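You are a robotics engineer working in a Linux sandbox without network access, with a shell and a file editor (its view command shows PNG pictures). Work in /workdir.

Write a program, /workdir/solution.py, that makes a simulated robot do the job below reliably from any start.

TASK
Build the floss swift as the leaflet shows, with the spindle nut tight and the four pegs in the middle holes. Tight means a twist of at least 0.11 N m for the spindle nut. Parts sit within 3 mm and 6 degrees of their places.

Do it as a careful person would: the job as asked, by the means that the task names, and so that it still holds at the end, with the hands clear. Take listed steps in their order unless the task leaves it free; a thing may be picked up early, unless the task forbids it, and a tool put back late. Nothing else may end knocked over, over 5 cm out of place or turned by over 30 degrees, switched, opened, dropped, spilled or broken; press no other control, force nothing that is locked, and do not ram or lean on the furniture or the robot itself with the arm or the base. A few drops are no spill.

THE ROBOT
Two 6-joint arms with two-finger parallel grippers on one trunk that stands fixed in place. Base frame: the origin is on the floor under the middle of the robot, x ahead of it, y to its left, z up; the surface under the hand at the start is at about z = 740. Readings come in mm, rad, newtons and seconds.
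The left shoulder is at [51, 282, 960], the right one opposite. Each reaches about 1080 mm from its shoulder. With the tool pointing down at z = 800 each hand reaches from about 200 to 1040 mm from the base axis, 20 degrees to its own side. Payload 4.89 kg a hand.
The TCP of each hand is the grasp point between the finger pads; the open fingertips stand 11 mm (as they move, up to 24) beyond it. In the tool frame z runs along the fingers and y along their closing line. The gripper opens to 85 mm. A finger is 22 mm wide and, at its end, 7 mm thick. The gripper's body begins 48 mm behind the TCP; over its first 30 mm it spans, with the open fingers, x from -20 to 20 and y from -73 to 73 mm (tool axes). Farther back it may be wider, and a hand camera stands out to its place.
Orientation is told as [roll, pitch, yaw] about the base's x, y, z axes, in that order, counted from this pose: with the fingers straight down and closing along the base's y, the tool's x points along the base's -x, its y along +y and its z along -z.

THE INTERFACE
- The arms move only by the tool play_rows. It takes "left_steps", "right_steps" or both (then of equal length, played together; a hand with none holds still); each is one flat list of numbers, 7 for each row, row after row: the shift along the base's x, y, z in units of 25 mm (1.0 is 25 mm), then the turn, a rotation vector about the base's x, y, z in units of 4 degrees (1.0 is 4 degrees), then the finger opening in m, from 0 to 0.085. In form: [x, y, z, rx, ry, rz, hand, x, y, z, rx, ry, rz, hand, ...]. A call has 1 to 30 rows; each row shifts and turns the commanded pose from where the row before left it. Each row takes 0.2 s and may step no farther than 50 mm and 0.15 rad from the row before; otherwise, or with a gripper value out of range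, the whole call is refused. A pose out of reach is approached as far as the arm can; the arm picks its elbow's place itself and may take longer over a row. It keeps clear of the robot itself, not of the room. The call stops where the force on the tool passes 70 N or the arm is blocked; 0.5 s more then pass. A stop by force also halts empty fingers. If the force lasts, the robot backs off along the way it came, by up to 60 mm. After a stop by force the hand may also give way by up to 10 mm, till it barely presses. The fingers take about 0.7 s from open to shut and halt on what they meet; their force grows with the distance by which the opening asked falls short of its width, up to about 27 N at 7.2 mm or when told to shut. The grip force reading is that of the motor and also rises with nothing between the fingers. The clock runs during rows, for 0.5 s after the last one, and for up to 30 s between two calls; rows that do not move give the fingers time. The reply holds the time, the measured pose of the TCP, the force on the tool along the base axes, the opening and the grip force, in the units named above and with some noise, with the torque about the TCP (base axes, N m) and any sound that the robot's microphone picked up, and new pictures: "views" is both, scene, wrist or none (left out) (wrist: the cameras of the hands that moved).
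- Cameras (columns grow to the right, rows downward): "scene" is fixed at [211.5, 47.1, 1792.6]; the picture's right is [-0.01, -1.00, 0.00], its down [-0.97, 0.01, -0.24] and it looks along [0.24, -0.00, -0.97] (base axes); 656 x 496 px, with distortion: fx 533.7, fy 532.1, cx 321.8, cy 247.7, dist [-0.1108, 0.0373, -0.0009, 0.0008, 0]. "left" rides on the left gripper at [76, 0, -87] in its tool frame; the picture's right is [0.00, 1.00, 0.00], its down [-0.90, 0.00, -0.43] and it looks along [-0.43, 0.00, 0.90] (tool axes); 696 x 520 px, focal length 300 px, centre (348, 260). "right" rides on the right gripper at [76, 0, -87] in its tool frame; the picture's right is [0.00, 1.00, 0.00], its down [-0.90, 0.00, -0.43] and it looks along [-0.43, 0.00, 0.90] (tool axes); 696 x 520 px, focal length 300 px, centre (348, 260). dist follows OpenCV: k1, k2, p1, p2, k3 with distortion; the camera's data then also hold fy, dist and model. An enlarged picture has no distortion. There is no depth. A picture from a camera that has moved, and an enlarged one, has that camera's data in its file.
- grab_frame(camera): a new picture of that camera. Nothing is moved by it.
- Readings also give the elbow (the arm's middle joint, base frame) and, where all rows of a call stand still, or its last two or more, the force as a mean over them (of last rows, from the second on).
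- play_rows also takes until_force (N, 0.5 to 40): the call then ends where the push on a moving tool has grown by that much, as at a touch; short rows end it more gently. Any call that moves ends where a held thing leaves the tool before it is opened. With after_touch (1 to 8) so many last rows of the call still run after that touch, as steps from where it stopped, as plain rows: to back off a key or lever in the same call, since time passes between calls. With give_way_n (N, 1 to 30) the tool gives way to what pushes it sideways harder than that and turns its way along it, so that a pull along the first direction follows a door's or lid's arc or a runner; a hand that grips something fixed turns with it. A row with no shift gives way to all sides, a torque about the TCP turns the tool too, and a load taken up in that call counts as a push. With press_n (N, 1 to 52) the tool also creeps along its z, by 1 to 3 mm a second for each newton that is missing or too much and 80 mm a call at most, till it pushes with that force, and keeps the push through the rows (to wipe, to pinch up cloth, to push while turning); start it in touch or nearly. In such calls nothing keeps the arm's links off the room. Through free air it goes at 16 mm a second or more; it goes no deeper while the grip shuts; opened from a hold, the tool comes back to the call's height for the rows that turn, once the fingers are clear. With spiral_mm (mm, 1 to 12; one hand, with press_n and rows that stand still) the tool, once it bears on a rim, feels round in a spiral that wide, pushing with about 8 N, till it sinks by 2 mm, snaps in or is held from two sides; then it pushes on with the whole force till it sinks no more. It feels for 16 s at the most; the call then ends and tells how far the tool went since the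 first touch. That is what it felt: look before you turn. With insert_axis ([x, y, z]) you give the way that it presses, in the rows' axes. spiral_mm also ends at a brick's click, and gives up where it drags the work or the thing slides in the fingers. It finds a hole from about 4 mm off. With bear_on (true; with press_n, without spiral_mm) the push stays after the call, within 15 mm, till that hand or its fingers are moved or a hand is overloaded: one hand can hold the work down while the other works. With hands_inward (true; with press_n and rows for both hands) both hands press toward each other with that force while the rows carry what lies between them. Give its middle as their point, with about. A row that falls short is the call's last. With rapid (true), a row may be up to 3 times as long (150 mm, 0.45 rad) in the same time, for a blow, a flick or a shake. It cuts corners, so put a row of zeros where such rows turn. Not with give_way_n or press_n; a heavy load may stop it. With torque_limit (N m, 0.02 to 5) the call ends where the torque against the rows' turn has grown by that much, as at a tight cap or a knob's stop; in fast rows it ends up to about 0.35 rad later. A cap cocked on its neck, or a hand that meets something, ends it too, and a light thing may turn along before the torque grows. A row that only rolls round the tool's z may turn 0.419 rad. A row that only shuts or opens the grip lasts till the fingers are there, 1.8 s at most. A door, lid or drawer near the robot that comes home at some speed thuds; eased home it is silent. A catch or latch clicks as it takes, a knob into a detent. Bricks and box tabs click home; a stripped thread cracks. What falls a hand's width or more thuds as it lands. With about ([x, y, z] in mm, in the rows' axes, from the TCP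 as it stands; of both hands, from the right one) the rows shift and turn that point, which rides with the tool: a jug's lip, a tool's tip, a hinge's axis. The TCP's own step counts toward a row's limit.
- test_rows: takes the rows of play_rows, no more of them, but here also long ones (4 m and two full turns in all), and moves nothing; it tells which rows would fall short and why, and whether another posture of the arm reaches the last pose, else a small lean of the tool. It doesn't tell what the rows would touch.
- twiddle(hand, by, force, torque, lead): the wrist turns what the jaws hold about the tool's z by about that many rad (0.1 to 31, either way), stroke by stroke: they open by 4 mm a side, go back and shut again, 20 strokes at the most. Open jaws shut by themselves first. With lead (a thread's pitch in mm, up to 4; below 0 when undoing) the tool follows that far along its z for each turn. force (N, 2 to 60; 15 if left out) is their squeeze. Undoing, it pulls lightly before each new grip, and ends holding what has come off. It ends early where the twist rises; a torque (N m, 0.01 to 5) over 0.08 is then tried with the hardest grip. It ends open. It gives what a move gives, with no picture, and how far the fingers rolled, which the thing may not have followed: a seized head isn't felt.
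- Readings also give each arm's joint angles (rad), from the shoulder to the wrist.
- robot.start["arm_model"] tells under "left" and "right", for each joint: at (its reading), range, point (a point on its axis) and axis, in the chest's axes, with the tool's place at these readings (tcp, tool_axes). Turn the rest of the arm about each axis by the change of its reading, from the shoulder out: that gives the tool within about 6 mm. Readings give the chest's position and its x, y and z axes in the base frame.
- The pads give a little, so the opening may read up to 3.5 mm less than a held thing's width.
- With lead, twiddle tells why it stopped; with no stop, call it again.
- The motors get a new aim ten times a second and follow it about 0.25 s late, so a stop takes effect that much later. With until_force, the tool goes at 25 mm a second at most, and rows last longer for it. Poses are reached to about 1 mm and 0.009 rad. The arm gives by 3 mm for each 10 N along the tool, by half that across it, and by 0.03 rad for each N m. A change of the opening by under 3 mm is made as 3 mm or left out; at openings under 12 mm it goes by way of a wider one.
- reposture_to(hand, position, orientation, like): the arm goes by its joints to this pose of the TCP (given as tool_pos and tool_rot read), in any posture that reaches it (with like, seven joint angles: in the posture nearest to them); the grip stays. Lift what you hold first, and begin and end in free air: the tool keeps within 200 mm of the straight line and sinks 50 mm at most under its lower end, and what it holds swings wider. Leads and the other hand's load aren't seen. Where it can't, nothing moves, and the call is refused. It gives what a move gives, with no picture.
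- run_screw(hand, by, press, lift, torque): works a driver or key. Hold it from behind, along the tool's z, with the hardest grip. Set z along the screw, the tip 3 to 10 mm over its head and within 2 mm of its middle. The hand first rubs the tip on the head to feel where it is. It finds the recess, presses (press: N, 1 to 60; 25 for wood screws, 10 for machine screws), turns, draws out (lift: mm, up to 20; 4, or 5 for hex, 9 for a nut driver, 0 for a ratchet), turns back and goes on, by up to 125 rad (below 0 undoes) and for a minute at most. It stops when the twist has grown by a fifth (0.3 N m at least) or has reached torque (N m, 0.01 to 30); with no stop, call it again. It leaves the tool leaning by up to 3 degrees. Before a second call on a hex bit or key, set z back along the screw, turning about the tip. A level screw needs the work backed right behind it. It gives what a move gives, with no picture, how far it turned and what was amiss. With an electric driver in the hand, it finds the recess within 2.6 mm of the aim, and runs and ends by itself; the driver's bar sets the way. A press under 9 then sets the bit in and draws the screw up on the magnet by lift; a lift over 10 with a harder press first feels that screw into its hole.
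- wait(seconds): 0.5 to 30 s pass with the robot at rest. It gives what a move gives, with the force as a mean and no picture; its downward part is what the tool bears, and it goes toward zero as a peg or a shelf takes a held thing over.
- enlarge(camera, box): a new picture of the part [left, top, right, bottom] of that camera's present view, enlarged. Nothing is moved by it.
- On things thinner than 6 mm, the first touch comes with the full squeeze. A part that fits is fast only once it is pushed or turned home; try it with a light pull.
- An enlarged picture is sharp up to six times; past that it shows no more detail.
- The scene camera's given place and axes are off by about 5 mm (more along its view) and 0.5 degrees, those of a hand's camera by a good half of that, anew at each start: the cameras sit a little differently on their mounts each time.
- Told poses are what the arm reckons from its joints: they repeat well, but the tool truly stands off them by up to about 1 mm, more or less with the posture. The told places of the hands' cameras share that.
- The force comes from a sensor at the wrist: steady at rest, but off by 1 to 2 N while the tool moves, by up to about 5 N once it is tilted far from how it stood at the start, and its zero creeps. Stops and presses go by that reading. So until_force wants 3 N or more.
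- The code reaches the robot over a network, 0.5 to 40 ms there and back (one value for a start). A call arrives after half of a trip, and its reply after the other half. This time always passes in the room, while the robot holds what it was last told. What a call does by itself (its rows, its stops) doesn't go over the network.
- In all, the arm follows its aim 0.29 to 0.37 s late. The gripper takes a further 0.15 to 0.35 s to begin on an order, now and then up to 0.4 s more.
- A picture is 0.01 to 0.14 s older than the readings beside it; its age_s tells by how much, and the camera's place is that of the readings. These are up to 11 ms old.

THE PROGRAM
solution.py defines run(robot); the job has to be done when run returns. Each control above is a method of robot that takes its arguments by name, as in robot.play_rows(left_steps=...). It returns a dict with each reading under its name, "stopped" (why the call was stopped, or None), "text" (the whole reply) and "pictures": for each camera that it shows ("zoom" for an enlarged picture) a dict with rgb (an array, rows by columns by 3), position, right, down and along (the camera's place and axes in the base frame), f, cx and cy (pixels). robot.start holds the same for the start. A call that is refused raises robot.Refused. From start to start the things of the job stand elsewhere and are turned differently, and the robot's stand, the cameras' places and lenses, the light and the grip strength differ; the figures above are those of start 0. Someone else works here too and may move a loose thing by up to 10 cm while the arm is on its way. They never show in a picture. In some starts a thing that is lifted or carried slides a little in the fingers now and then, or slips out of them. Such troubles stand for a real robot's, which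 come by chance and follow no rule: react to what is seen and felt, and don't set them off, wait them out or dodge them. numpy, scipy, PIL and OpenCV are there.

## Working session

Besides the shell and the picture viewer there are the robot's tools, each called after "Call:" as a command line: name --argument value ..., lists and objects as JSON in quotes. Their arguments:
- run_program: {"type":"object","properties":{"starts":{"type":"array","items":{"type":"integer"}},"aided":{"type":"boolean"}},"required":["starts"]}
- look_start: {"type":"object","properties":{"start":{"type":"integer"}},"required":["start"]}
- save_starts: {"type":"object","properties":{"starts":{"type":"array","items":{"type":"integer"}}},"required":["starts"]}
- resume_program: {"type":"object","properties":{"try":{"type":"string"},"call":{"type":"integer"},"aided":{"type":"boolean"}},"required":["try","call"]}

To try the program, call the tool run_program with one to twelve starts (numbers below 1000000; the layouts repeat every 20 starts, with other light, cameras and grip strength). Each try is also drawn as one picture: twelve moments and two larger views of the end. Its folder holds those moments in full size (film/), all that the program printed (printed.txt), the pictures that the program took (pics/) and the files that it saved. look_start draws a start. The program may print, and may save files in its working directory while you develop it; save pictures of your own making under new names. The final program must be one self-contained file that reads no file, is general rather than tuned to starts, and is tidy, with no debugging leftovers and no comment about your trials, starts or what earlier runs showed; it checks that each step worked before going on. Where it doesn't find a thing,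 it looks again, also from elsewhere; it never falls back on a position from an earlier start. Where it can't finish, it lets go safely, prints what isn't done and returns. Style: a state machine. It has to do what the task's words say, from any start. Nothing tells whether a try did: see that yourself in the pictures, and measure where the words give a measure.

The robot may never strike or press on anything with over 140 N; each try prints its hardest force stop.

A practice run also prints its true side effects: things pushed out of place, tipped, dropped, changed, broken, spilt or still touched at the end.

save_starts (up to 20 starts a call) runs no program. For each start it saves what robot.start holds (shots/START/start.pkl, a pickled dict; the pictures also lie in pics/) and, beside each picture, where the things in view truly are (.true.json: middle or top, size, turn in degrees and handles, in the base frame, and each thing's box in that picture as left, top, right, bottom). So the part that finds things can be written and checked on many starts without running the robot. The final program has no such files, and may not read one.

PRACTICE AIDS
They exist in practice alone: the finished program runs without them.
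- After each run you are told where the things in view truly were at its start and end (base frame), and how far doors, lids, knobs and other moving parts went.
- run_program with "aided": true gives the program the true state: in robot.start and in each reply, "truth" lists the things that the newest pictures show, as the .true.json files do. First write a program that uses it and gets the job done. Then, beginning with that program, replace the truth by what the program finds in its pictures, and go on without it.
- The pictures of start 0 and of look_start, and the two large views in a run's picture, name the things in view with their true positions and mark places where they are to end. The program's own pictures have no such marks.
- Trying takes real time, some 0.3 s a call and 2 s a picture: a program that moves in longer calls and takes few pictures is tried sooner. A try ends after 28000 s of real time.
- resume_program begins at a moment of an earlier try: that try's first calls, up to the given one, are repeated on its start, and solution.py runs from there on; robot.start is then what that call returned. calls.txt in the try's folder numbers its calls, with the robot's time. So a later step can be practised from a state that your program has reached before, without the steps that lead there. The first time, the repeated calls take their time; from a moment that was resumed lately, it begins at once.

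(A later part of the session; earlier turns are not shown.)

Call:
run_program --starts '[226,227,228,229,230,231]' --aided true

```text
start 226: the program ran to its end; ended at 277 s after 152 calls; force stops 0; side effects: none; picture: runs/044_start226/film.png
truly, at the start (base frame, mm): cross foot middle [545.0, 145.0, 758.0], turned 0.0 degrees; wooden hub middle [501.0, -386.0, 764.0], turned -48.0 degrees; nylon washer middle [540.0, -325.0, 760.0], turned -90.0 degrees; nylon washer middle [620.0, -325.0, 760.0], turned -90.0 degrees; swift arm middle [553.0, 215.0, 757.0], turned 0.0 degrees; swift arm middle [553.0, 280.0, 757.0], turned 0.0 degrees; swift peg middle [455.0, -245.0, 790.0], turned -90.0 degrees; swift peg middle [515.0, -245.0, 790.0], turned -90.0 degrees; swift peg middle [575.0, -245.0, 790.0], turned -90.0 degrees; swift peg middle [635.0, -245.0, 790.0], turned -90.0 degrees; spindle nut middle [414.0, -441.0, 747.0], turned 166.0 degrees; spindle foot middle [550.0, -50.0, 791.0], turned -90.0 degrees; floss swift board middle [545.0, -50.0, 752.0], turned -90.0 degrees; swift leaflet middle [881.0, -63.0, 873.0], turned -96.0 degrees
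truly, at the end (base frame, mm): cross foot middle [546.0, -191.0, 758.0], turned -177.0 degrees; wooden hub middle [501.0, -386.0, 764.0], turned -48.0 degrees; nylon washer middle [540.0, -325.0, 760.0], turned -90.0 degrees; nylon washer middle [620.0, -325.0, 760.0], turned -90.0 degrees; swift arm middle [553.0, 215.0, 757.0], turned 0.0 degrees; swift arm middle [553.0, 280.0, 757.0], turned 0.0 degrees; swift peg middle [455.0, -245.0, 790.0], turned -82.0 degrees; swift peg middle [515.0, -245.0, 790.0], turned -90.0 degrees; swift peg middle [575.0, -245.0, 790.0], turned -90.0 degrees; swift peg middle [635.0, -245.0, 790.0], turned -90.0 degrees; spindle nut middle [414.0, -441.0, 747.0], turned 166.0 degrees; folded teal t-shirt middle [590.0, -775.0, 771.0], turned -89.0 degrees; folded teal t-shirt middle [600.0, -771.0, 750.0], turned -91.0 degrees
cross foot: test drop 13/17
cross foot: test drop 5/10
cross foot: the cross foot had to be moved to make room for the fingers
cross foot: the cross foot had to be moved to make room for the fingers
cross foot: the cross foot had to be moved to make room for the fingers
cross foot: the cross foot had to be moved to make room for the fingers
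cross foot: the cross foot had to be moved to make room for the fingers
Not done: cross foot, hub, lower washer, lower arm, upper arm, upper washer, spindle nut, first peg, second peg, third peg, fourth peg

start 227: the program ran to its end; ended at 627 s after 452 calls; force stops 0; side effects: none; picture: runs/044_start227/film.png
truly, at the start (base frame, mm): cross foot middle [595.0, 145.0, 758.0], turned 0.0 degrees; wooden hub middle [761.0, -342.0, 761.0], turned -101.0 degrees; nylon washer middle [590.0, -325.0, 760.0], turned -90.0 degrees; nylon washer middle [670.0, -325.0, 760.0], turned -90.0 degrees; swift arm middle [603.0, 215.0, 757.0], turned 0.0 degrees; swift arm middle [603.0, 280.0, 757.0], turned 0.0 degrees; swift peg middle [505.0, -245.0, 790.0], turned -90.0 degrees; swift peg middle [565.0, -245.0, 790.0], turned -90.0 degrees; swift peg middle [625.0, -245.0, 790.0], turned -90.0 degrees; swift peg middle [685.0, -245.0, 790.0], turned -90.0 degrees; spindle nut middle [520.0, -400.0, 756.0], turned 81.0 degrees; spindle foot middle [600.0, -50.0, 791.0], turned -90.0 degrees; floss swift board middle [595.0, -50.0, 752.0], turned -90.0 degrees; swift leaflet middle [907.0, 16.0, 873.0], turned -80.0 degrees
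truly, at the end (base frame, mm): cross foot middle [602.0, -49.0, 758.0], turned -1.0 degrees; wooden hub middle [603.0, -50.0, 782.0], turned -101.0 degrees; nylon washer middle [670.0, -325.0, 760.0], turned -90.0 degrees; swift arm middle [603.0, -49.0, 810.0], turned 89.0 degrees; swift arm middle [603.0, -49.0, 810.0], turned 0.0 degrees; swift peg middle [505.0, -245.0, 790.0], turned -90.0 degrees; swift peg middle [565.0, -245.0, 790.0], turned -90.0 degrees; swift peg middle [625.0, -245.0, 790.0], turned -90.0 degrees; swift peg middle [685.0, -245.0, 790.0], turned -90.0 degrees; spindle nut middle [520.0, -400.0, 756.0], turned 81.0 degrees; folded teal t-shirt middle [640.0, -774.0, 771.0], turned -89.0 degrees; folded teal t-shirt middle [650.0, -770.0, 750.0], turned -91.0 degrees
cross foot: test drop 13/17
cross foot: test drop 5/11
cross foot: test drop 5/10
cross foot: test drop 4/10
lower arm: test drop 4/19
lower arm: test drop 5/19
lower arm: test drop 4/19
lower arm: test drop 5/19
lower arm: test drop 8/19
upper arm: test drop 6/25
upper arm: test drop 13/25
upper arm: test drop 10/16
upper arm: test drop 5/16
upper arm: test drop 5/16
The floss swift is built.

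start 228: the program ran to its end; ended at 1038 s after 616 calls; force stops 0; side effects: none; picture: runs/044_start228/film.png
truly, at the start (base frame, mm): cross foot middle [545.0, 245.0, 758.0], turned 0.0 degrees; wooden hub middle [556.0, -309.0, 764.0], turned -90.0 degrees; nylon washer middle [540.0, -225.0, 760.0], turned -90.0 degrees; nylon washer middle [620.0, -225.0, 760.0], turned -90.0 degrees; swift arm middle [553.0, 315.0, 757.0], turned 0.0 degrees; swift arm middle [553.0, 380.0, 757.0], turned 0.0 degrees; swift peg middle [455.0, -145.0, 790.0], turned -90.0 degrees; swift peg middle [515.0, -145.0, 790.0], turned -90.0 degrees; swift peg middle [575.0, -145.0, 790.0], turned -90.0 degrees; swift peg middle [635.0, -145.0, 790.0], turned -90.0 degrees; spindle nut middle [452.0, -328.0, 751.0], turned -46.0 degrees; swift leaflet middle [866.0, 179.0, 873.0], turned -102.0 degrees; spindle foot middle [550.0, 50.0, 791.0], turned -90.0 degrees; floss swift board middle [545.0, 50.0, 752.0], turned -90.0 degrees
truly, at the end (base frame, mm): cross foot middle [548.0, 46.0, 758.0], turned 0.0 degrees; wooden hub middle [548.0, 46.0, 782.0], turned -90.0 degrees; nylon washer middle [620.0, -225.0, 760.0], turned -90.0 degrees; swift arm middle [548.0, 46.0, 810.0], turned -85.0 degrees; swift arm middle [486.0, -214.0, 768.0], turned 89.0 degrees; swift peg middle [455.0, -145.0, 790.0], turned -90.0 degrees; swift peg middle [515.0, -145.0, 790.0], turned -90.0 degrees; swift peg middle [575.0, -145.0, 790.0], turned -90.0 degrees; swift peg middle [635.0, -145.0, 790.0], turned -90.0 degrees; spindle nut middle [452.0, -328.0, 751.0], turned -46.0 degrees; folded teal t-shirt middle [590.0, -675.0, 771.0], turned -89.0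 degrees; folded teal t-shirt middle [600.0, -671.0, 750.0], turned -91.0 degrees
cross foot: test drop 5/17
cross foot: test drop 5/15
cross foot: test drop 11/16
cross foot: test drop 5/12
lower arm: test drop 4/18
lower arm: test drop 18/18
lower arm: test drop 12/13
lower arm: test drop 11/13
lower arm: test drop 6/14
upper arm: test drop 4/25
upper arm: test drop 13/25
upper arm: test drop 11/19
upper arm: test drop 8/13
upper arm: test drop 13/13
upper arm: the part did not go down the spindle
upper arm: the part did not go down the spindle
upper arm: the part did not go down the spindle
upper arm: the arm sat badly in the fingers and was put down
upper arm: the arm is not where it was expected
Not done: upper arm, upper washer, spindle nut, first peg, second peg, third peg, fourth peg

start 229: the program ran to its end; ended at 1355 s after 651 calls; force stops 0; side effects: swift foot was dropped, not set down; swift arm1 was dropped, not set down; picture: runs/044_start229/film.png
truly, at the start (base frame, mm): cross foot middle [445.0, 245.0, 758.0], turned 0.0 degrees; wooden hub middle [594.0, -231.0, 764.0], turned -92.0 degrees; nylon washer middle [440.0, -225.0, 760.0], turned -90.0 degrees; nylon washer middle [520.0, -225.0, 760.0], turned -90.0 degrees; swift arm middle [453.0, 315.0, 757.0], turned 0.0 degrees; swift arm middle [453.0, 380.0, 757.0], turned 0.0 degrees; swift peg middle [355.0, -145.0, 790.0], turned -90.0 degrees; swift peg middle [415.0, -145.0, 790.0], turned -90.0 degrees; swift peg middle [475.0, -145.0, 790.0], turned -90.0 degrees; swift peg middle [535.0, -145.0, 790.0], turned -90.0 degrees; spindle nut middle [373.0, -296.0, 756.0], turned 141.0 degrees; swift leaflet middle [765.0, 89.0, 873.0], turned -98.0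 degrees; teal t-shirt middle [865.0, -506.0, 768.0], its own corners (two of the hem, then the upper outer ends) [[802.0, -488.0, 742.0], [831.0, -575.0, 742.0], [861.0, -602.0, 741.0], [821.0, -424.0, 741.0]], the middle of its top edge [965.0, -527.0, 742.0], 20% lying open; spindle foot middle [450.0, 50.0, 791.0], turned -90.0 degrees; floss swift board middle [445.0, 50.0, 752.0], turned -90.0 degrees
truly, at the end (base frame, mm): cross foot middle [447.0, 46.0, 758.0], turned -2.0 degrees; wooden hub middle [447.0, 46.0, 782.0], turned -93.0 degrees; nylon washer middle [520.0, -225.0, 760.0], turned -90.0 degrees; swift arm middle [447.0, 46.0, 812.0], turned 79.0 degrees; swift arm middle [420.0, -22.0, 811.0], turned 168.0 degrees; swift peg middle [355.0, -145.0, 790.0], turned -90.0 degrees; swift peg middle [414.0, -184.0, 766.0], turned 128.0 degrees; swift peg middle [467.0, -233.0, 758.0], turned -176.0 degrees; swift peg middle [536.0, -145.0, 790.0], turned -91.0 degrees; spindle nut middle [373.0, -296.0, 756.0], turned 141.0 degrees; spindle foot middle [447.0, 46.0, 791.0], turned -92.0 degrees; floss swift board middle [445.0, 50.0, 752.0], turned -90.0 degrees; folded teal t-shirt middle [490.0, -675.0, 771.0], turned -89.0 degrees; folded teal t-shirt middle [500.0, -671.0, 750.0], turned -91.0 degrees
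cross foot: test drop 17/17
cross foot: test drop 5/14
cross foot: test drop 4/10
cross foot: test drop 4/14
lower arm: the arm had to be moved to make room for the fingers
lower arm: test drop 11/18
lower arm: test drop 15/17
lower arm: test drop 10/13
lower arm: the arm had to be moved to make room for the fingers
lower arm: the arm had to be moved to make room for the fingers
lower arm: the arm had to be moved to make room for the fingers
lower arm: test drop 5/14
lower arm: test drop 4/17
upper arm: test drop 20/26
upper arm: the arm is not where it was expected
upper arm: the arm is not where it was expected
upper arm: test drop 9/11
upper arm: the spindle is nowhere to be seen
upper arm: the spindle is nowhere to be seen
upper arm: the spindle is nowhere to be seen
upper arm: the spindle is nowhere to be seen
upper arm: the spindle is nowhere to be seen
Not done: upper arm, upper washer, spindle nut, first peg, second peg, third peg, fourth peg

start 230: the program ran to its end; ended at 1139 s after 587 calls; force stops 0; side effects: swift arm1 was dropped, not set down; swift arm2 was dropped, not set down; picture: runs/044_start230/film.png
truly, at the start (base frame, mm): cross foot middle [495.0, 195.0, 758.0], turned 0.0 degrees; wooden hub middle [392.0, -345.0, 764.0], turned 55.0 degrees; nylon washer middle [490.0, -275.0, 760.0], turned -90.0 degrees; nylon washer middle [570.0, -275.0, 760.0], turned -90.0 degrees; swift arm middle [503.0, 265.0, 757.0], turned 0.0 degrees; swift arm middle [503.0, 330.0, 757.0], turned 0.0 degrees; swift peg middle [405.0, -195.0, 790.0], turned -90.0 degrees; swift peg middle [465.0, -195.0, 790.0], turned -90.0 degrees; swift peg middle [525.0, -195.0, 790.0], turned -90.0 degrees; swift peg middle [585.0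, -195.0, 790.0], turned -90.0 degrees; spindle nut middle [444.0, -278.0, 756.0], turned -139.0 degrees; spindle foot middle [500.0, 0.0, 791.0], turned -90.0 degrees; floss swift board middle [495.0, 0.0, 752.0], turned -90.0 degrees; swift leaflet middle [816.0, -56.0, 873.0], turned -94.0 degrees; teal t-shirt middle [915.0, -556.0, 768.0], its own corners (two of the hem, then the upper outer ends) [[852.0, -538.0, 742.0], [881.0, -625.0, 742.0], [911.0, -652.0, 741.0], [871.0, -474.0, 741.0]], the middle of its top edge [1015.0, -577.0, 742.0], 20% lying open; folded teal t-shirt middle [540.0, -725.0, 771.0], turned -89.0 degrees
truly, at the end (base frame, mm): cross foot middle [500.0, 0.0, 758.0], turned 0.0 degrees; wooden hub middle [501.0, 0.0, 782.0], turned 55.0 degrees; nylon washer middle [501.0, 0.0, 800.0], turned -95.0 degrees; nylon washer middle [569.0, -275.0, 760.0], turned -88.0 degrees; swift arm middle [501.0, -1.0, 812.0], turned 80.0 degrees; swift arm middle [466.0, -127.0, 803.0], turned 166.0 degrees; swift peg middle [405.0, -195.0, 790.0], turned -90.0 degrees; swift peg middle [465.0, -195.0, 790.0], turned -90.0 degrees; swift peg middle [525.0, -195.0, 790.0], turned -90.0 degrees; swift peg middle [585.0, -195.0, 790.0], turned -90.0 degrees; spindle nut middle [444.0, -278.0, 756.0], turned -139.0 degrees; spindle foot middle [501.0, 0.0, 791.0], turned -90.0 degrees; floss swift board middle [495.0, 0.0, 752.0], turned -90.0 degrees; folded teal t-shirt middle [540.0, -725.0, 771.0], turned -89.0 degrees; folded teal t-shirt middle [550.0, -721.0, 750.0], turned -91.0 degrees
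cross foot: test drop 9/17
cross foot: test drop 22/30
cross foot: test drop 8/14
cross foot: test drop 12/14
cross foot: the cross foot sat badly in the fingers and was put down
lower arm: test drop 7/19
lower arm: test drop 5/19
lower arm: test drop 18/19
lower arm: test drop 10/14
lower arm: test drop 4/13
upper arm: test drop 24/25
upper arm: test drop 4/4
upper arm: the fingers did not shut on the part
upper arm: the fingers met something on the way down
upper arm: test drop 5/11
upper arm: the spindle is nowhere to be seen
upper arm: the spindle is nowhere to be seen
upper arm: the spindle is nowhere to be seen
upper arm: the spindle is nowhere to be seen
upper arm: the spindle is nowhere to be seen
Not done: upper arm, upper washer, spindle nut, first peg, second peg, third peg, fourth peg

start 231: the program ran to its end; ended at 951 s after 474 calls; force stops 0; side effects: none; picture: runs/044_start231/film.png
truly, at the start (base frame, mm): cross foot middle [545.0, 195.0, 758.0], turned 0.0 degrees; wooden hub middle [558.0, -395.0, 755.0], turned -147.0 degrees; nylon washer middle [540.0, -275.0, 760.0], turned -90.0 degrees; nylon washer middle [620.0, -275.0, 760.0], turned -90.0 degrees; swift arm middle [558.0, 394.0, 748.0], turned -177.0 degrees; swift arm middle [553.0, 330.0, 757.0], turned 0.0 degrees; swift peg middle [455.0, -195.0, 790.0], turned -90.0 degrees; swift peg middle [515.0, -195.0, 790.0], turned -90.0 degrees; swift peg middle [575.0, -195.0, 790.0], turned -90.0 degrees; swift peg middle [635.0, -195.0, 790.0], turned -90.0 degrees; spindle nut middle [425.0, -368.0, 756.0], turned 78.0 degrees; spindle foot middle [550.0, 0.0, 791.0], turned -90.0 degrees; floss swift board middle [545.0, 0.0, 752.0], turned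 -90.0 degrees; swift leaflet middle [825.0, 14.0, 873.0], turned -90.0 degrees
truly, at the end (base frame, mm): cross foot middle [550.0, 0.0, 758.0], turned 0.0 degrees; wooden hub middle [550.0, -1.0, 782.0], turned -90.0 degrees; nylon washer middle [620.0, -275.0, 760.0], turned -90.0 degrees; swift arm middle [550.0, 0.0, 810.0], turned -89.0 degrees; swift arm middle [550.0, 0.0, 810.0], turned 1.0 degrees; swift peg middle [455.0, -195.0, 790.0], turned -90.0 degrees; swift peg middle [515.0, -195.0, 790.0], turned -90.0 degrees; swift peg middle [575.0, -195.0, 790.0], turned -80.0 degrees; swift peg middle [635.0, -195.0, 790.0], turned -90.0 degrees; spindle nut middle [425.0, -368.0, 756.0], turned 78.0 degrees; folded teal t-shirt middle [590.0, -725.0, 771.0], turned -89.0 degrees; folded teal t-shirt middle [600.0, -721.0, 750.0], turned -91.0 degrees
cross foot: test drop 11/18
cross foot: test drop 11/14
cross foot: test drop 5/10
cross foot: test drop 5/10
lower arm: test drop 5/27
lower arm: test drop 8/27
lower arm: test drop 19/24
lower arm: test drop 10/12
lower arm: test drop 5/13
upper arm: test drop 18/22
upper arm: test drop 9/9
upper arm: test drop 6/7
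upper arm: test drop 4/4
upper arm: test drop 7/7
The floss swift is built.
```

```bash
cd /workdir; for s in 226 228 229 230; do echo == $s; tac runs/044_start$s/log.txt | sed '/TESTDROP/q' | tac | grep -v '^ *c[0-9]\|^ *e \[\|RECOVER\|CHOOSE' | sed 's/  */ /g' | head -42 | cut -c1-165; done
```

```text
== 226
TESTDROP cross foot 5 10 [524 -140 900]
SETBACK test drop 5/10
SURVEY (cross foot) c62 t127 wall 170
 m7 spindle foot v [65, 66] merit 0.77 seen 575 [549.3 -48.5 757.9] tilt [-0.0 0.0] up yaw 90.2 d [-0.4 2.3 -0.1] err [-0.7 -0.5 -0.1] 0.47s
 search v [65, 66] 11 5.8s cross foo[504 -182 758]179 arm[552 280 757]179 arm[552 215 757]0 hub[501 -386 764]0 washer[540 -325 759]3 washer[620 -325 760]3 spindle n[
APPROACH (cross foot) c67 t139 wall 186
 m8 cross foot v [69] merit 0.80 seen 117 [505.0 -182.5 757.3] tilt [-0.0 -0.1] dn yaw 2.8 d [0.8 -0.7 -0.4] err [-0.0 -0.5 -0.7] 0.06s
 choice None 0.15s
SHOVE (cross foot) c69 t141 wall 188
 choice ('cost 0.0 room 5.0', '[505.0 -182.5 791.5]', 'yaw 0 pitch 0 open 0') 0.03s
SETBACK the cross foot had to be moved to make room for the fingers
SURVEY (cross foot) c79 t156 wall 211
 m9 spindle foot v [82, 83] merit 0.80 seen 575 [549.2 -48.2 757.7] tilt [-0.0 0.0] up yaw 90.2 d [-0.1 0.3 -0.2] err [-0.8 -0.2 -0.3] 0.51s
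 search v [82, 83] 11 5.1s cross foo[485 -187 758]179 arm[552 280 757]179 arm[552 215 757]0 hub[501 -386 764]0 washer[539 -325 762]17 washer[620 -325 760]2 spindle n
APPROACH (cross foot) c84 t167 wall 226
 m10 cross foot v [86] merit 0.77 seen 92 [485.6 -187.9 757.2] tilt [0.1 -0.1] dn yaw 2.7 d [0.6 -1.0 -0.5] err [0.6 -0.9 -0.8] 0.08s
 choice None 0.16s
SHOVE (cross foot) c86 t169 wall 229
 choice ('cost 0.0 room 5.0', '[485.6 -187.9 791.4]', 'yaw 0 pitch 0 open 0') 0.03s
SETBACK the cross foot had to be moved to make room for the fingers
SURVEY (cross foot) c96 t184 wall 256
 m11 spindle foot v [99, 100] merit 0.81 seen 575 [549.5 -48.1 757.9] tilt [-0.0 0.0] up yaw 90.2 d [0.3 0.1 0.2] err [-0.5 -0.1 -0.1] 0.49s
 search v [99, 100] 11 5.4s cross foo[504 -191 758]179 arm[552 280 757]179 arm[552 215 757]0 hub[501 -386 764]0 washer[540 -324 762]15 washer[621 -325 759]2 spindle 
APPROACH (cross foot) c101 t195 wall 272
 m12 cross foot v [103] merit 0.81 seen 125 [503.9 -192.6 757.2] tilt [0.0 -0.1] dn yaw 2.7 d [0.2 -1.2 -0.5] err [-0.1 -0.6 -0.8] 0.07s
 choice None 0.15s
SHOVE (cross foot) c103 t197 wall 276
 choice ('cost 0.3 room 5.0', '[503.9 -192.6 791.4]', 'yaw -29 pitch 0 open 0') 0.06s
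SETBACK the cross foot had to be moved to make room for the fingers
SURVEY (cross foot) c115 t213 wall 306
 m13 spindle foot v [118, 119] merit 0.81 seen 575 [549.3 -48.2 757.5] tilt [-0.0 0.0] up yaw 90.3 d [-0.2 -0.1 -0.4] err [-0.7 -0.2 -0.5] 0.50s
 search v [118, 119] 11 5.2s cross foo[486 -192 758]179 arm[552 280 757]179 arm[552 215 757]0 hub[501 -387 764]0 washer[540 -325 762]14 washer[621 -325 759]1 spindle
APPROACH (cross foot) c120 t225 wall 322
 m14 cross foot v [122] merit 0.51 seen 91 [497.7 -204.7 760.0] tilt [2.3 0.2] dn yaw 2.1 d [12.1 -12.2 2.2] err [-16.3 0.3 2.0] 0.07s
 search v [123] 1 1.0s cross foo[514 -206 758]179
 choice None 0.15s
SHOVE (cross foot) c123 t227 wall 327
 choice ('cost 0.5 room 5.0', '[513.8 -205.6 791.5]', 'yaw -59 pitch 0 open 0') 0.06s
SETBACK the cross foot had to be moved to make room for the fingers
SURVEY (cross foot) c133 t245 wall 357
 m15 spindle foot v [136, 137] merit 0.80 seen 575 [549.0 -47.7 757.8] tilt [-0.0 0.0] up yaw 90.2 d [-0.4 0.5 0.3] err [-1.0 0.3 -0.2] 0.51s
 search v [136, 137] 11 5.5s cross foo[526 -190 758]179 arm[552 281 757]179 arm[552 216 757]0 hub[501 -385 764]0 washer[540 -325 759]4 washer[620 -324 760]3 spindle 
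== 228
TESTDROP upper arm 13 13 [546 71 852]
SETBACK test drop 13/13
SURVEY (upper arm) c486 t854 wall 1202
 m76 arm v [489, 490] merit 0.83 seen 593 [547.4 49.7 810.0] tilt [-0.1 0.2] up yaw 95.0 d [-0.4 4.9 -0.5] err [-0.6 -0.3 0.0] 0.77s
 m77 feet v [489, 490] merit 0.75 seen 575 [547.6 49.4 758.0] tilt [0.0 0.1] up yaw 89.6 d [0.2 -0.2 -0.0] err [-0.4 -0.6 -0.0] 0.33s
 search v [489, 490] 6 2.4s spindle n[451 -329 750]48 peg[634 -145 791]1 peg[640 -157 789]0
ALIGN (upper arm) c491 t866 wall 1216
 choice ('cost 0.1 room 5.0', '[583.8 52.5 829.2]', 'yaw 4 pitch 0 open 43') 0.03s
 m78 arm v [494] merit 0.53 seen 55 [553.8 74.2 835.6] tilt [1.7 -18.2] dn yaw -173.4 d [9.0 -0.4 -17.9] err [22.8 3.2 8.6] 0.08s
 m79 arm v [494, 495] merit 0.81 seen 434 [548.3 49.8 810.1] tilt [-0.2 0.3] up yaw 95.0 d [0.7 0.3 0.1] err [0.3 -0.2 0.1] 0.11s
 choice ('cost -0.4 room 5.0', '[585.6 53.0 836.8]', 'yaw 3 pitch 18 open 43') 0.01s
THREAD (upper arm) c500 t875 wall 1228
SETBACK the part did not go down the spindle
SURVEY (upper arm) c518 t898 wall 1256
 m80 arm v [521, 522] merit 0.82 seen 591 [547.2 45.5 810.2] tilt [-0.1 0.2] up yaw 95.2 d [-1.1 -4.3 0.1] err [-0.8 -0.5 0.2] 0.77s
 m81 feet v [521, 522] merit 0.77 seen 575 [547.3 45.3 758.2] tilt [0.0 0.1] up yaw 89.7 d [0.2 -0.2 0.0] err [-0.7 -0.7 0.2] 0.35s
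 search v [521, 522] 6 2.1s washer[622 -226 757]20 peg[634 -144 791]2 peg[641 -159 789]0
ALIGN (upper arm) c523 t909 wall 1272
 choice ('cost -0.4 room 5.0', '[584.6 48.7 836.9]', 'yaw 3 pitch 18 open 43') 0.01s
 m82 arm v [526] merit 0.53 seen 49 [545.2 72.4 856.1] tilt [-0.2 4.7] dn yaw -175.9 d [0.8 0.9 2.8] err [26.2 2.4 -2.9] 0.09s
 m83 arm v [526, 527] merit 0.92 seen 381 [547.8 45.7 810.0] tilt [-0.2 0.0] up yaw 95.3 d [0.4 0.4 -0.3] err [-0.2 -0.3 -0.0] 0.11s
 choice ('cost -0.4 room 5.0', '[582.0 48.5 837.0]', 'yaw 4 pitch 13 open 43') 0.01s
THREAD (upper arm) c536 t922 wall 1286
SETBACK the part did not go down the spindle
SURVEY (upper arm) c554 t945 wall 1314
 m84 arm v [557, 558] merit 0.81 seen 597 [547.8 44.4 808.6] tilt [-0.5 0.1] up yaw 95.1 d [0.1 -1.3 -1.4] err [-0.2 -1.6 -1.4] 0.59s
 m85 feet v [557, 558] merit 0.72 seen 415 [547.9 43.9 756.2] tilt [0.0 0.1] up yaw 89.8 d [0.0 -0.5 -0.3] err [-0.1 -2.1 -1.8] 0.28s
 search v [557, 558] 6 1.9s washer[618 -227 765]21 spindle n[451 -327 761]80 peg[634 -146 791]1 peg[650 -178 775]0
ALIGN (upper arm) c559 t955 wall 1327
 choice ('cost -0.3 room 5.0', '[582.1 46.7 835.3]', 'yaw 4 pitch 13 open 43') 0.01s
 m86 arm v [562] merit 0.53 seen 49 [546.2 70.1 854.8] tilt [-0.2 5.4] dn yaw -175.8 d [-0.0 0.2 3.7] err [26.2 2.1 -3.2] 0.07s
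 m87 arm v [562, 563] merit 0.91 seen 441 [548.0 45.8 809.8] tilt [-0.2 -0.2] up yaw 95.2 d [0.2 1.9 1.6] err [0.0 -0.2 -0.2] 0.11s
 choice ('cost -0.2 room 5.0', '[580.0 48.4 836.3]', 'yaw 4 pitch 8 open 43') 0.02s
THREAD (upper arm) c572 t968 wall 1340
SETBACK the part did not go down the spindle
SURVEY (upper arm) c590 t991 wall 1370
 m88 arm v [593, 594] merit 0.82 seen 605 [547.4 45.4 809.7] tilt [-0.2 0.1] up yaw 95.2 d [-0.7 -0.4 -0.1] err [-0.6 -0.6 -0.3] 0.62s
 m89 feet v [593, 594] merit 0.76 seen 575 [547.5 45.2 757.7] tilt [0.0 0.1] up yaw 89.7 d [0.1 -0.2 0.0] err [-0.5 -0.8 -0.3] 0.31s
 search v [593, 594] 6 1.9s washer[618 -225 764]17 peg[634 -145 791]1 peg[652 -181 774]0
ALIGN (upper arm) c595 t1001 wall 1383
 choice ('cost -0.2 room 5.0', '[579.4 47.9 836.2]', 'yaw 4 pitch 8 open 43') 0.02s
 m90 arm v [598] merit 0.51 seen 49 [545.8 71.0 854.6] tilt [0.0 2.6] dn yaw -175.3 d [-0.0 0.0 1.3] err [26.8 2.0 -1.4] 0.07s
== 229
TESTDROP upper arm 9 11 [440 17 860]
SETBACK test drop 9/11
SURVEY (upper arm) c545 t1145 wall 1607
 m87 arm v [548, 549] merit 0.35 seen 602 [451.1 58.0 807.3] tilt [1.1 -0.3] up yaw 77.8 d [1.7 3.0 0.3] err [4.1 12.0 -4.7] 0.61s
 m88 arm v [548, 549] merit 0.43 seen 606 [448.1 42.9 807.1] tilt [-0.4 0.0] up yaw 77.2 d [98.7 87.9 0.1] err [1.1 -3.1 -4.9] 5.08s
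 m89 arm v [552, 553] merit 0.41 seen 486 [449.6 58.0 807.0] tilt [0.8 0.1] up yaw 79.6 d [0.2 3.0 0.0] err [2.6 12.0 -5.0] 0.50s
 m90 arm v [552, 553] merit 0.40 seen 518 [445.6 35.2 807.6] tilt [-0.4 0.0] up yaw 77.4 d [96.2 80.2 0.6] err [-1.4 -10.8 -4.4] 3.45s
 m91 arm v [556, 557] merit 0.37 seen 249 [449.5 48.7 807.2] tilt [-0.1 -0.1] up yaw 70.4 d [0.1 -6.3 0.2] err [2.5 2.7 -4.8] 0.25s
 m92 arm v [556, 557] merit 0.43 seen 238 [415.3 -17.2 806.8] tilt [-0.2 0.4] up yaw 14.4 d [66.0 27.8 -0.2] err [-4.7 4.8 -4.2] 3.19s
 m93 arm v [560, 561] merit 0.34 seen 110 [445.8 52.1 807.0] tilt [-0.0 -0.0] up yaw 90.2 d [-3.5 -2.9 0.0] err [-1.2 6.1 -5.0] 0.14s
 m94 arm v [560, 561] merit 0.70 seen 34 [406.9 -11.5 807.0] tilt [-0.1 0.4] up yaw -1.3 d [57.5 33.6 0.0] err [-13.1 10.5 -4.0] 1.67s
 m95 arm v [560, 561] merit 0.69 seen 34 [406.9 -9.6 807.0] tilt [0.1 0.0] up yaw -2.7 d [0.0 1.9 -0.0] err [-13.1 12.4 -4.0] 0.15s
 m96 feet v [560, 561] merit 0.21 seen 120 [406.9 -9.6 755.0] tilt [-0.0 0.0] up yaw 56.5 d [-0.0 -0.0 -0.0] err [-40.1 -55.6 -3.0] 0.09s
 m97 arm v [564, 565] merit 0.29 seen 610 [411.4 -16.3 807.1] tilt [0.1 0.2] up yaw -21.5 d [4.5 -6.7 0.1] err [-8.6 5.7 -3.9] 0.56s
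 m98 arm v [564, 565] merit 0.46 seen 639 [450.2 41.9 806.9] tilt [0.0 0.1] up yaw 73.9 d [143.2 151.5 -0.0] err [3.2 -4.1 -5.1] 6.41s
SETBACK the spindle is nowhere to be seen
SURVEY (upper arm) c566 t1188 wall 1661
 m99 arm v [569, 570] merit 0.22 seen 535 [403.1 -12.0 806.9] tilt [-0.1 0.0] up yaw 76.9 d [-3.9 -2.4 -0.1] err [-16.9 10.0 -4.1] 0.69s
 m100 arm v [569, 570] merit 0.42 seen 607 [447.9 42.4 806.8] tilt [0.0 0.1] up yaw 77.3 d [141.0 152.0 -0.2] err [0.9 -3.6 -5.2] 4.27s
 m101 arm v [573, 574] merit 0.26 seen 360 [414.2 -16.1 806.8] tilt [0.0 0.0] up yaw -0.7 d [7.3 -6.5 -0.1] err [-5.8 5.9 -4.2] 0.55s
 m102 arm v [573, 574] merit 0.29 seen 133 [313.4 -16.2 807.0] tilt [0.1 -0.0] up yaw -17.9 d [6.5 93.4 -0.0] err [-106.6 5.8 -4.0] 2.32s
 m103 arm v [577, 578] merit 0.44 seen 227 [414.1 -17.3 806.8] tilt [0.3 0.8] up yaw 15.3 d [7.2 -7.7 -0.2] err [-5.9 4.7 -4.2] 0.29s
 m104 arm v [577, 578] merit 0.31 seen 286 [416.2 -104.7 807.0] tilt [0.0 0.1] up yaw 77.9 d [109.2 4.9 -0.0] err [-3.8 -82.7 -4.0] 3.05s
 m105 arm v [581, 582] merit 0.69 seen 33 [407.3 -9.5 807.0] tilt [0.1 0.0] up yaw -2.5 d [0.3 0.1 -0.0] err [-12.7 12.5 -4.0] 0.15s
 m106 feet v [581, 582] merit 0.22 seen 120 [407.3 -9.5 755.0] tilt [-0.0 0.0] up yaw 56.5 d [0.1 -0.0 -0.0] err [-39.7 -55.5 -3.0] 0.10s
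 m107 arm v [581, 582] merit 0.33 seen 110 [331.4 -42.7 807.0] tilt [0.0 -0.1] up yaw -80.3 d [24.1 66.8 -0.0] err [-88.6 -20.7 -4.0] 1.59s
 m108 arm v [585, 586] merit 0.28 seen 608 [411.2 -16.5 807.1] tilt [0.1 0.1] up yaw -21.5 d [3.9 -7.0 0.1] err [-8.8 5.5 -3.9] 0.59s
 m109 arm v [585, 586] merit 0.47 seen 638 [450.5 41.9 806.6] tilt [0.0 0.1] up yaw 74.0 d [143.3 151.4 -0.4] err [3.5 -4.1 -5.4] 6.52s
SETBACK the spindle is nowhere to be seen
SURVEY (upper arm) c587 t1229 wall 1711
 m110 arm v [590, 591] merit 0.23 seen 524 [407.8 -12.1 807.1] tilt [-0.5 -0.1] up yaw 81.3 d [0.6 -2.6 0.1] err [-12.2 9.9 -3.9] 0.76s
 m111 arm v [590, 591] merit 0.43 seen 607 [447.6 42.7 806.7] tilt [-0.0 0.1] up yaw 77.4 d [140.4 152.2 -0.3] err [0.6 -3.3 -5.3] 4.70s
 m112 arm v [594, 595] merit 0.26 seen 362 [414.4 -16.3 806.9] tilt [0.0 -0.0] up yaw -0.7 d [7.1 -6.8 -0.1] err [-5.6 5.7 -4.1] 0.58s
 m113 arm v [594, 595] merit 0.27 seen 373 [417.5 -19.9 807.1] tilt [0.1 0.0] up yaw 1.4 d [110.2 89.6 0.1] err [-2.5 2.1 -3.9] 2.24s
 m114 arm v [598, 599] merit 0.43 seen 224 [413.2 -18.5 806.9] tilt [0.1 0.1] up yaw 14.0 d [6.0 -9.0 -0.1] err [-6.8 3.5 -4.1] 0.31s
 m115 arm v [598, 599] merit 0.28 seen 303 [413.9 -115.2 807.0] tilt [-0.0 0.1] up yaw 77.4 d [106.6 -5.7 -0.0] err [-6.1 -93.2 -4.0] 3.23s
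 m116 arm v [602, 603] merit 0.69 seen 33 [407.8 -9.5 807.0] tilt [0.1 0.0] up yaw -2.3 d [0.6 -0.0 -0.0] err [-12.2 12.5 -4.0] 0.18s
 m117 feet v [602, 603] merit 0.20 seen 121 [407.9 -9.5 755.0] tilt [-0.0 0.0] up yaw 56.9 d [0.1 0.0 0.0] err [-39.1 -55.5 -3.0] 0.11s
 m118 arm v [602, 603] merit 0.33 seen 120 [334.0 -47.7 807.0] tilt [0.0 -0.1] up yaw -80.9 d [26.2 61.8 -0.0] err [-86.0 -25.7 -4.0] 1.77s
 m119 arm v [606, 607] merit 0.29 seen 610 [411.3 -16.5 807.2] tilt [0.0 0.1] up yaw -21.4 d [3.4 -7.0 0.2] err [-8.7 5.5 -3.8] 0.62s
 m120 arm v [606, 607] merit 0.46 seen 639 [450.1 41.9 807.0] tilt [-0.0 0.1] up yaw 73.9 d [142.2 151.4 0.0] err [3.1 -4.1 -5.0] 7.11s
SETBACK the spindle is nowhere to be seen
== 230
TESTDROP upper arm 5 11 [482 -90 901]
SETBACK test drop 5/11
SURVEY (upper arm) c481 t931 wall 1329
 m78 arm v [484, 485] merit 0.45 seen 588 [499.9 -6.9 810.6] tilt [1.5 -0.2] up yaw 75.9 d [0.2 -7.3 -0.2] err [-1.1 -5.9 -1.4] 0.64s
 m79 arm v [484, 485] merit 0.42 seen 606 [500.0 -6.6 810.7] tilt [0.7 -0.1] up yaw 75.8 d [100.3 93.0 -0.1] err [-1.0 -5.6 -1.3] 5.11s
 m80 arm v [488, 489] merit 0.45 seen 472 [501.4 -6.9 810.8] tilt [0.5 0.5] up yaw 80.4 d [1.7 -7.3 -0.0] err [0.4 -5.9 -1.2] 0.54s
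 m81 arm v [488, 489] merit 0.38 seen 218 [462.8 -126.9 810.7] tilt [0.0 0.7] up yaw 171.8 d [63.1 -27.3 -0.1] err [-3.2 0.1 7.7] 3.48s
 m82 arm v [492, 493] merit 0.38 seen 228 [500.2 4.6 811.3] tilt [-0.2 -0.1] up yaw 69.9 d [0.5 4.2 0.4] err [-0.8 5.6 -0.7] 0.27s
 m83 arm v [492, 493] merit 0.39 seen 208 [488.3 -77.2 810.9] tilt [0.2 0.7] up yaw 159.3 d [88.6 22.4 0.1] err [22.3 49.8 7.9] 2.67s
 m84 arm v [496, 497] merit 0.30 seen 61 [500.2 -5.5 810.8] tilt [-0.0 0.0] up yaw 77.3 d [0.5 -5.8 -0.0] err [-0.8 -4.5 -1.2] 0.10s
 m85 arm v [496, 497] merit 0.34 seen 105 [467.2 -94.6 810.9] tilt [0.1 0.7] up yaw 167.4 d [67.5 5.0 0.0] err [1.2 32.4 7.9] 1.47s
 m86 arm v [500, 501] merit 0.49 seen 621 [499.7 -3.5 811.6] tilt [0.8 -0.2] up yaw 74.0 d [-0.0 -3.9 0.8] err [-1.3 -2.5 -0.4] 0.51s
 m87 arm v [500, 501] merit 0.45 seen 640 [501.7 -4.3 811.5] tilt [0.7 -0.1] up yaw 75.9 d [102.0 95.3 0.7] err [0.7 -3.3 -0.5] 6.00s
SETBACK the spindle is nowhere to be seen
SURVEY (upper arm) c502 t973 wall 1378
 m88 arm v [505, 506] merit 0.42 seen 589 [499.3 -7.2 811.0] tilt [0.8 -0.1] up yaw 75.5 d [-0.4 -7.6 0.2] err [-1.7 -6.2 -1.0] 0.64s
 m89 arm v [505, 506] merit 0.40 seen 606 [499.7 -6.8 810.6] tilt [0.7 -0.1] up yaw 75.5 d [100.0 92.8 -0.2] err [-1.3 -5.8 -1.4] 5.06s
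 m90 arm v [509, 510] merit 0.46 seen 469 [500.6 -6.7 810.7] tilt [0.5 0.5] up yaw 80.4 d [0.9 -7.1 -0.1] err [-0.4 -5.7 -1.3] 0.45s
 m91 arm v [509, 510] merit 0.36 seen 218 [461.3 -126.7 810.8] tilt [0.0 0.7] up yaw 171.6 d [61.6 -27.1 -0.1] err [-4.7 0.3 7.8] 3.07s
 m92 arm v [513, 514] merit 0.39 seen 229 [500.2 4.7 811.2] tilt [-0.2 -0.1] up yaw 69.8 d [0.5 4.4 0.4] err [-0.8 5.7 -0.8] 0.23s
 m93 arm v [513, 514] merit 0.38 seen 207 [487.6 -76.9 811.0] tilt [0.2 0.7] up yaw 159.2 d [87.9 22.7 0.2] err [21.6 50.1 8.0] 2.57s
 m94 arm v [517, 518] merit 0.29 seen 50 [500.3 6.8 810.9] tilt [-0.0 0.0] up yaw 121.3 d [0.6 6.4 0.0] err [-0.7 7.8 -1.1] 0.11s
 m95 arm v [517, 518] merit 0.35 seen 105 [467.0 -94.9 810.9] tilt [0.1 0.7] up yaw 167.7 d [67.3 4.7 0.0] err [1.0 32.1 7.9] 1.60s
 m96 arm v [521, 522] merit 0.48 seen 622 [499.5 -3.8 811.7] tilt [0.9 -0.3] up yaw 74.0 d [-0.2 -4.1 0.9] err [-1.5 -2.8 -0.3] 0.46s
 m97 arm v [521, 522] merit 0.45 seen 640 [501.6 -4.6 811.6] tilt [0.7 -0.1] up yaw 75.9 d [101.9 95.0 0.7] err [0.6 -3.6 -0.4] 6.07s
SETBACK the spindle is nowhere to be seen
SURVEY (upper arm) c523 t1014 wall 1426
 m98 arm v [526, 527] merit 0.45 seen 588 [499.6 -6.8 810.4] tilt [1.6 -0.3] up yaw 75.9 d [-0.1 -7.2 -0.4] err [-1.4 -5.8 -1.6] 0.61s
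 m99 arm v [526, 527] merit 0.39 seen 606 [500.0 -6.6 810.4] tilt [0.7 -0.1] up yaw 76.0 d [100.3 93.0 -0.5] err [-1.0 -5.6 -1.6] 4.92s
 m100 arm v [530, 531] merit 0.47 seen 471 [500.8 -6.7 810.5] tilt [0.3 0.5] up yaw 80.4 d [1.1 -7.1 -0.4] err [-0.2 -5.7 -1.5] 0.51s
 m101 arm v [530, 531] merit 0.38 seen 218 [461.4 -126.9 810.8] tilt [0.0 0.7] up yaw 171.7 d [61.7 -27.2 -0.0] err [-4.6 0.1 7.8] 3.57s
 m102 arm v [534, 535] merit 0.37 seen 231 [501.2 4.4 811.3] tilt [-0.2 -0.1] up yaw 70.5 d [1.5 4.0 0.5] err [0.2 5.4 -0.7] 0.29s
 m103 arm v [534, 535] merit 0.39 seen 206 [487.7 -76.9 811.0] tilt [0.2 0.7] up yaw 159.3 d [88.0 22.7 0.1] err [21.7 50.1 8.0] 2.81s
 m104 arm v [538, 539] merit 0.31 seen 51 [496.5 4.8 810.9] tilt [-0.1 -0.1] up yaw 114.4 d [-3.2 4.4 0.1] err [-4.5 5.8 -1.1] 0.11s
 m105 arm v [538, 539] merit 0.35 seen 105 [467.1 -95.0 810.9] tilt [0.1 0.7] up yaw 167.7 d [67.4 4.6 0.0] err [1.1 32.0 7.9] 1.61s
 m106 arm v [542, 543] merit 0.49 seen 621 [499.6 -3.5 811.6] tilt [0.9 -0.3] up yaw 74.1 d [-0.1 -3.9 0.7] err [-1.4 -2.5 -0.4] 0.49s
 m107 arm v [542, 543] merit 0.46 seen 640 [501.5 -4.4 811.6] tilt [0.7 -0.1] up yaw 75.8 d [101.8 95.2 0.8] err [0.5 -3.4 -0.4] 5.86s
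SETBACK the spindle is nowhere to be seen
SURVEY (upper arm) c544 t1055 wall 1478
 m108 arm v [547, 548] merit 0.44 seen 588 [499.7 -6.9 810.5] tilt [1.6 -0.3] up yaw 75.9 d [-0.0 -7.3 -0.4] err [-1.3 -5.9 -1.5] 0.59s
 m109 arm v [547, 548] merit 0.41 seen 606 [499.7 -7.0 810.5] tilt [0.7 -0.1] up yaw 75.6 d [100.0 92.6 -0.3] err [-1.3 -6.0 -1.5] 4.77s
 m110 arm v [551, 552] merit 0.48 seen 467 [501.5 -1.4 810.1] tilt [1.6 0.2] up yaw 80.4 d [1.8 -1.8 -0.8] err [0.5 -0.4 -1.9] 0.56s
```

```bash
cd /workdir; ls; ls src dev; wc -l src/*.py; cat dev/mk.sh
```

```text
dev
dump.py
dump.txt
pics
runs
shots
solution.py
src
start0
dev:
_res.py
base0.py
base1.py
e1.py
e10.py
e11.py
e12.py
e2.py
e3.py
e4.py
e5.py
e6.py
e7.py
e8.py
e9.py
ed.py
hook.py
jit.py
lg.py
lib.py
mk.sh
mont.py
mounts.pkl
off.py
pg.py
res.py
sol.py
src_036
src_040
stop1.py
t.py
t0.py
t1.py
t10.py
t11.py
t12.py
t2.py
t20.py
t21.py
t22.py
t23.py
t3.py
t4.py
t5.py
t6.py
t7.py
t8.py
t9.py
tq.py
x_drop.py
x_drop2.py
x_hang.py
x_jit.py
x_many.py
x_reach.py
x_scan.py
x_slip.py
x_stop.py
x_turn.py

src:
a_geometry.py
b_models.py
c_vision.py
d_finding.py
e_hand.py
f_planning.py
g_builder.py
  177 src/a_geometry.py
  182 src/b_models.py
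  205 src/c_vision.py
  167 src/d_finding.py
  181 src/e_hand.py
  175 src/f_planning.py
  674 src/g_builder.py
 1761 total
#!/bin/bash
cd /workdir; cat src/[a-z]_*.py > solution.py; if [ "$1" != clean ]; then cat dev/hook.py >> solution.py; [ -n "$1" ] && cat dev/$1 >> solution.py; fi; python -c "import solution" && wc -l solution.py
```

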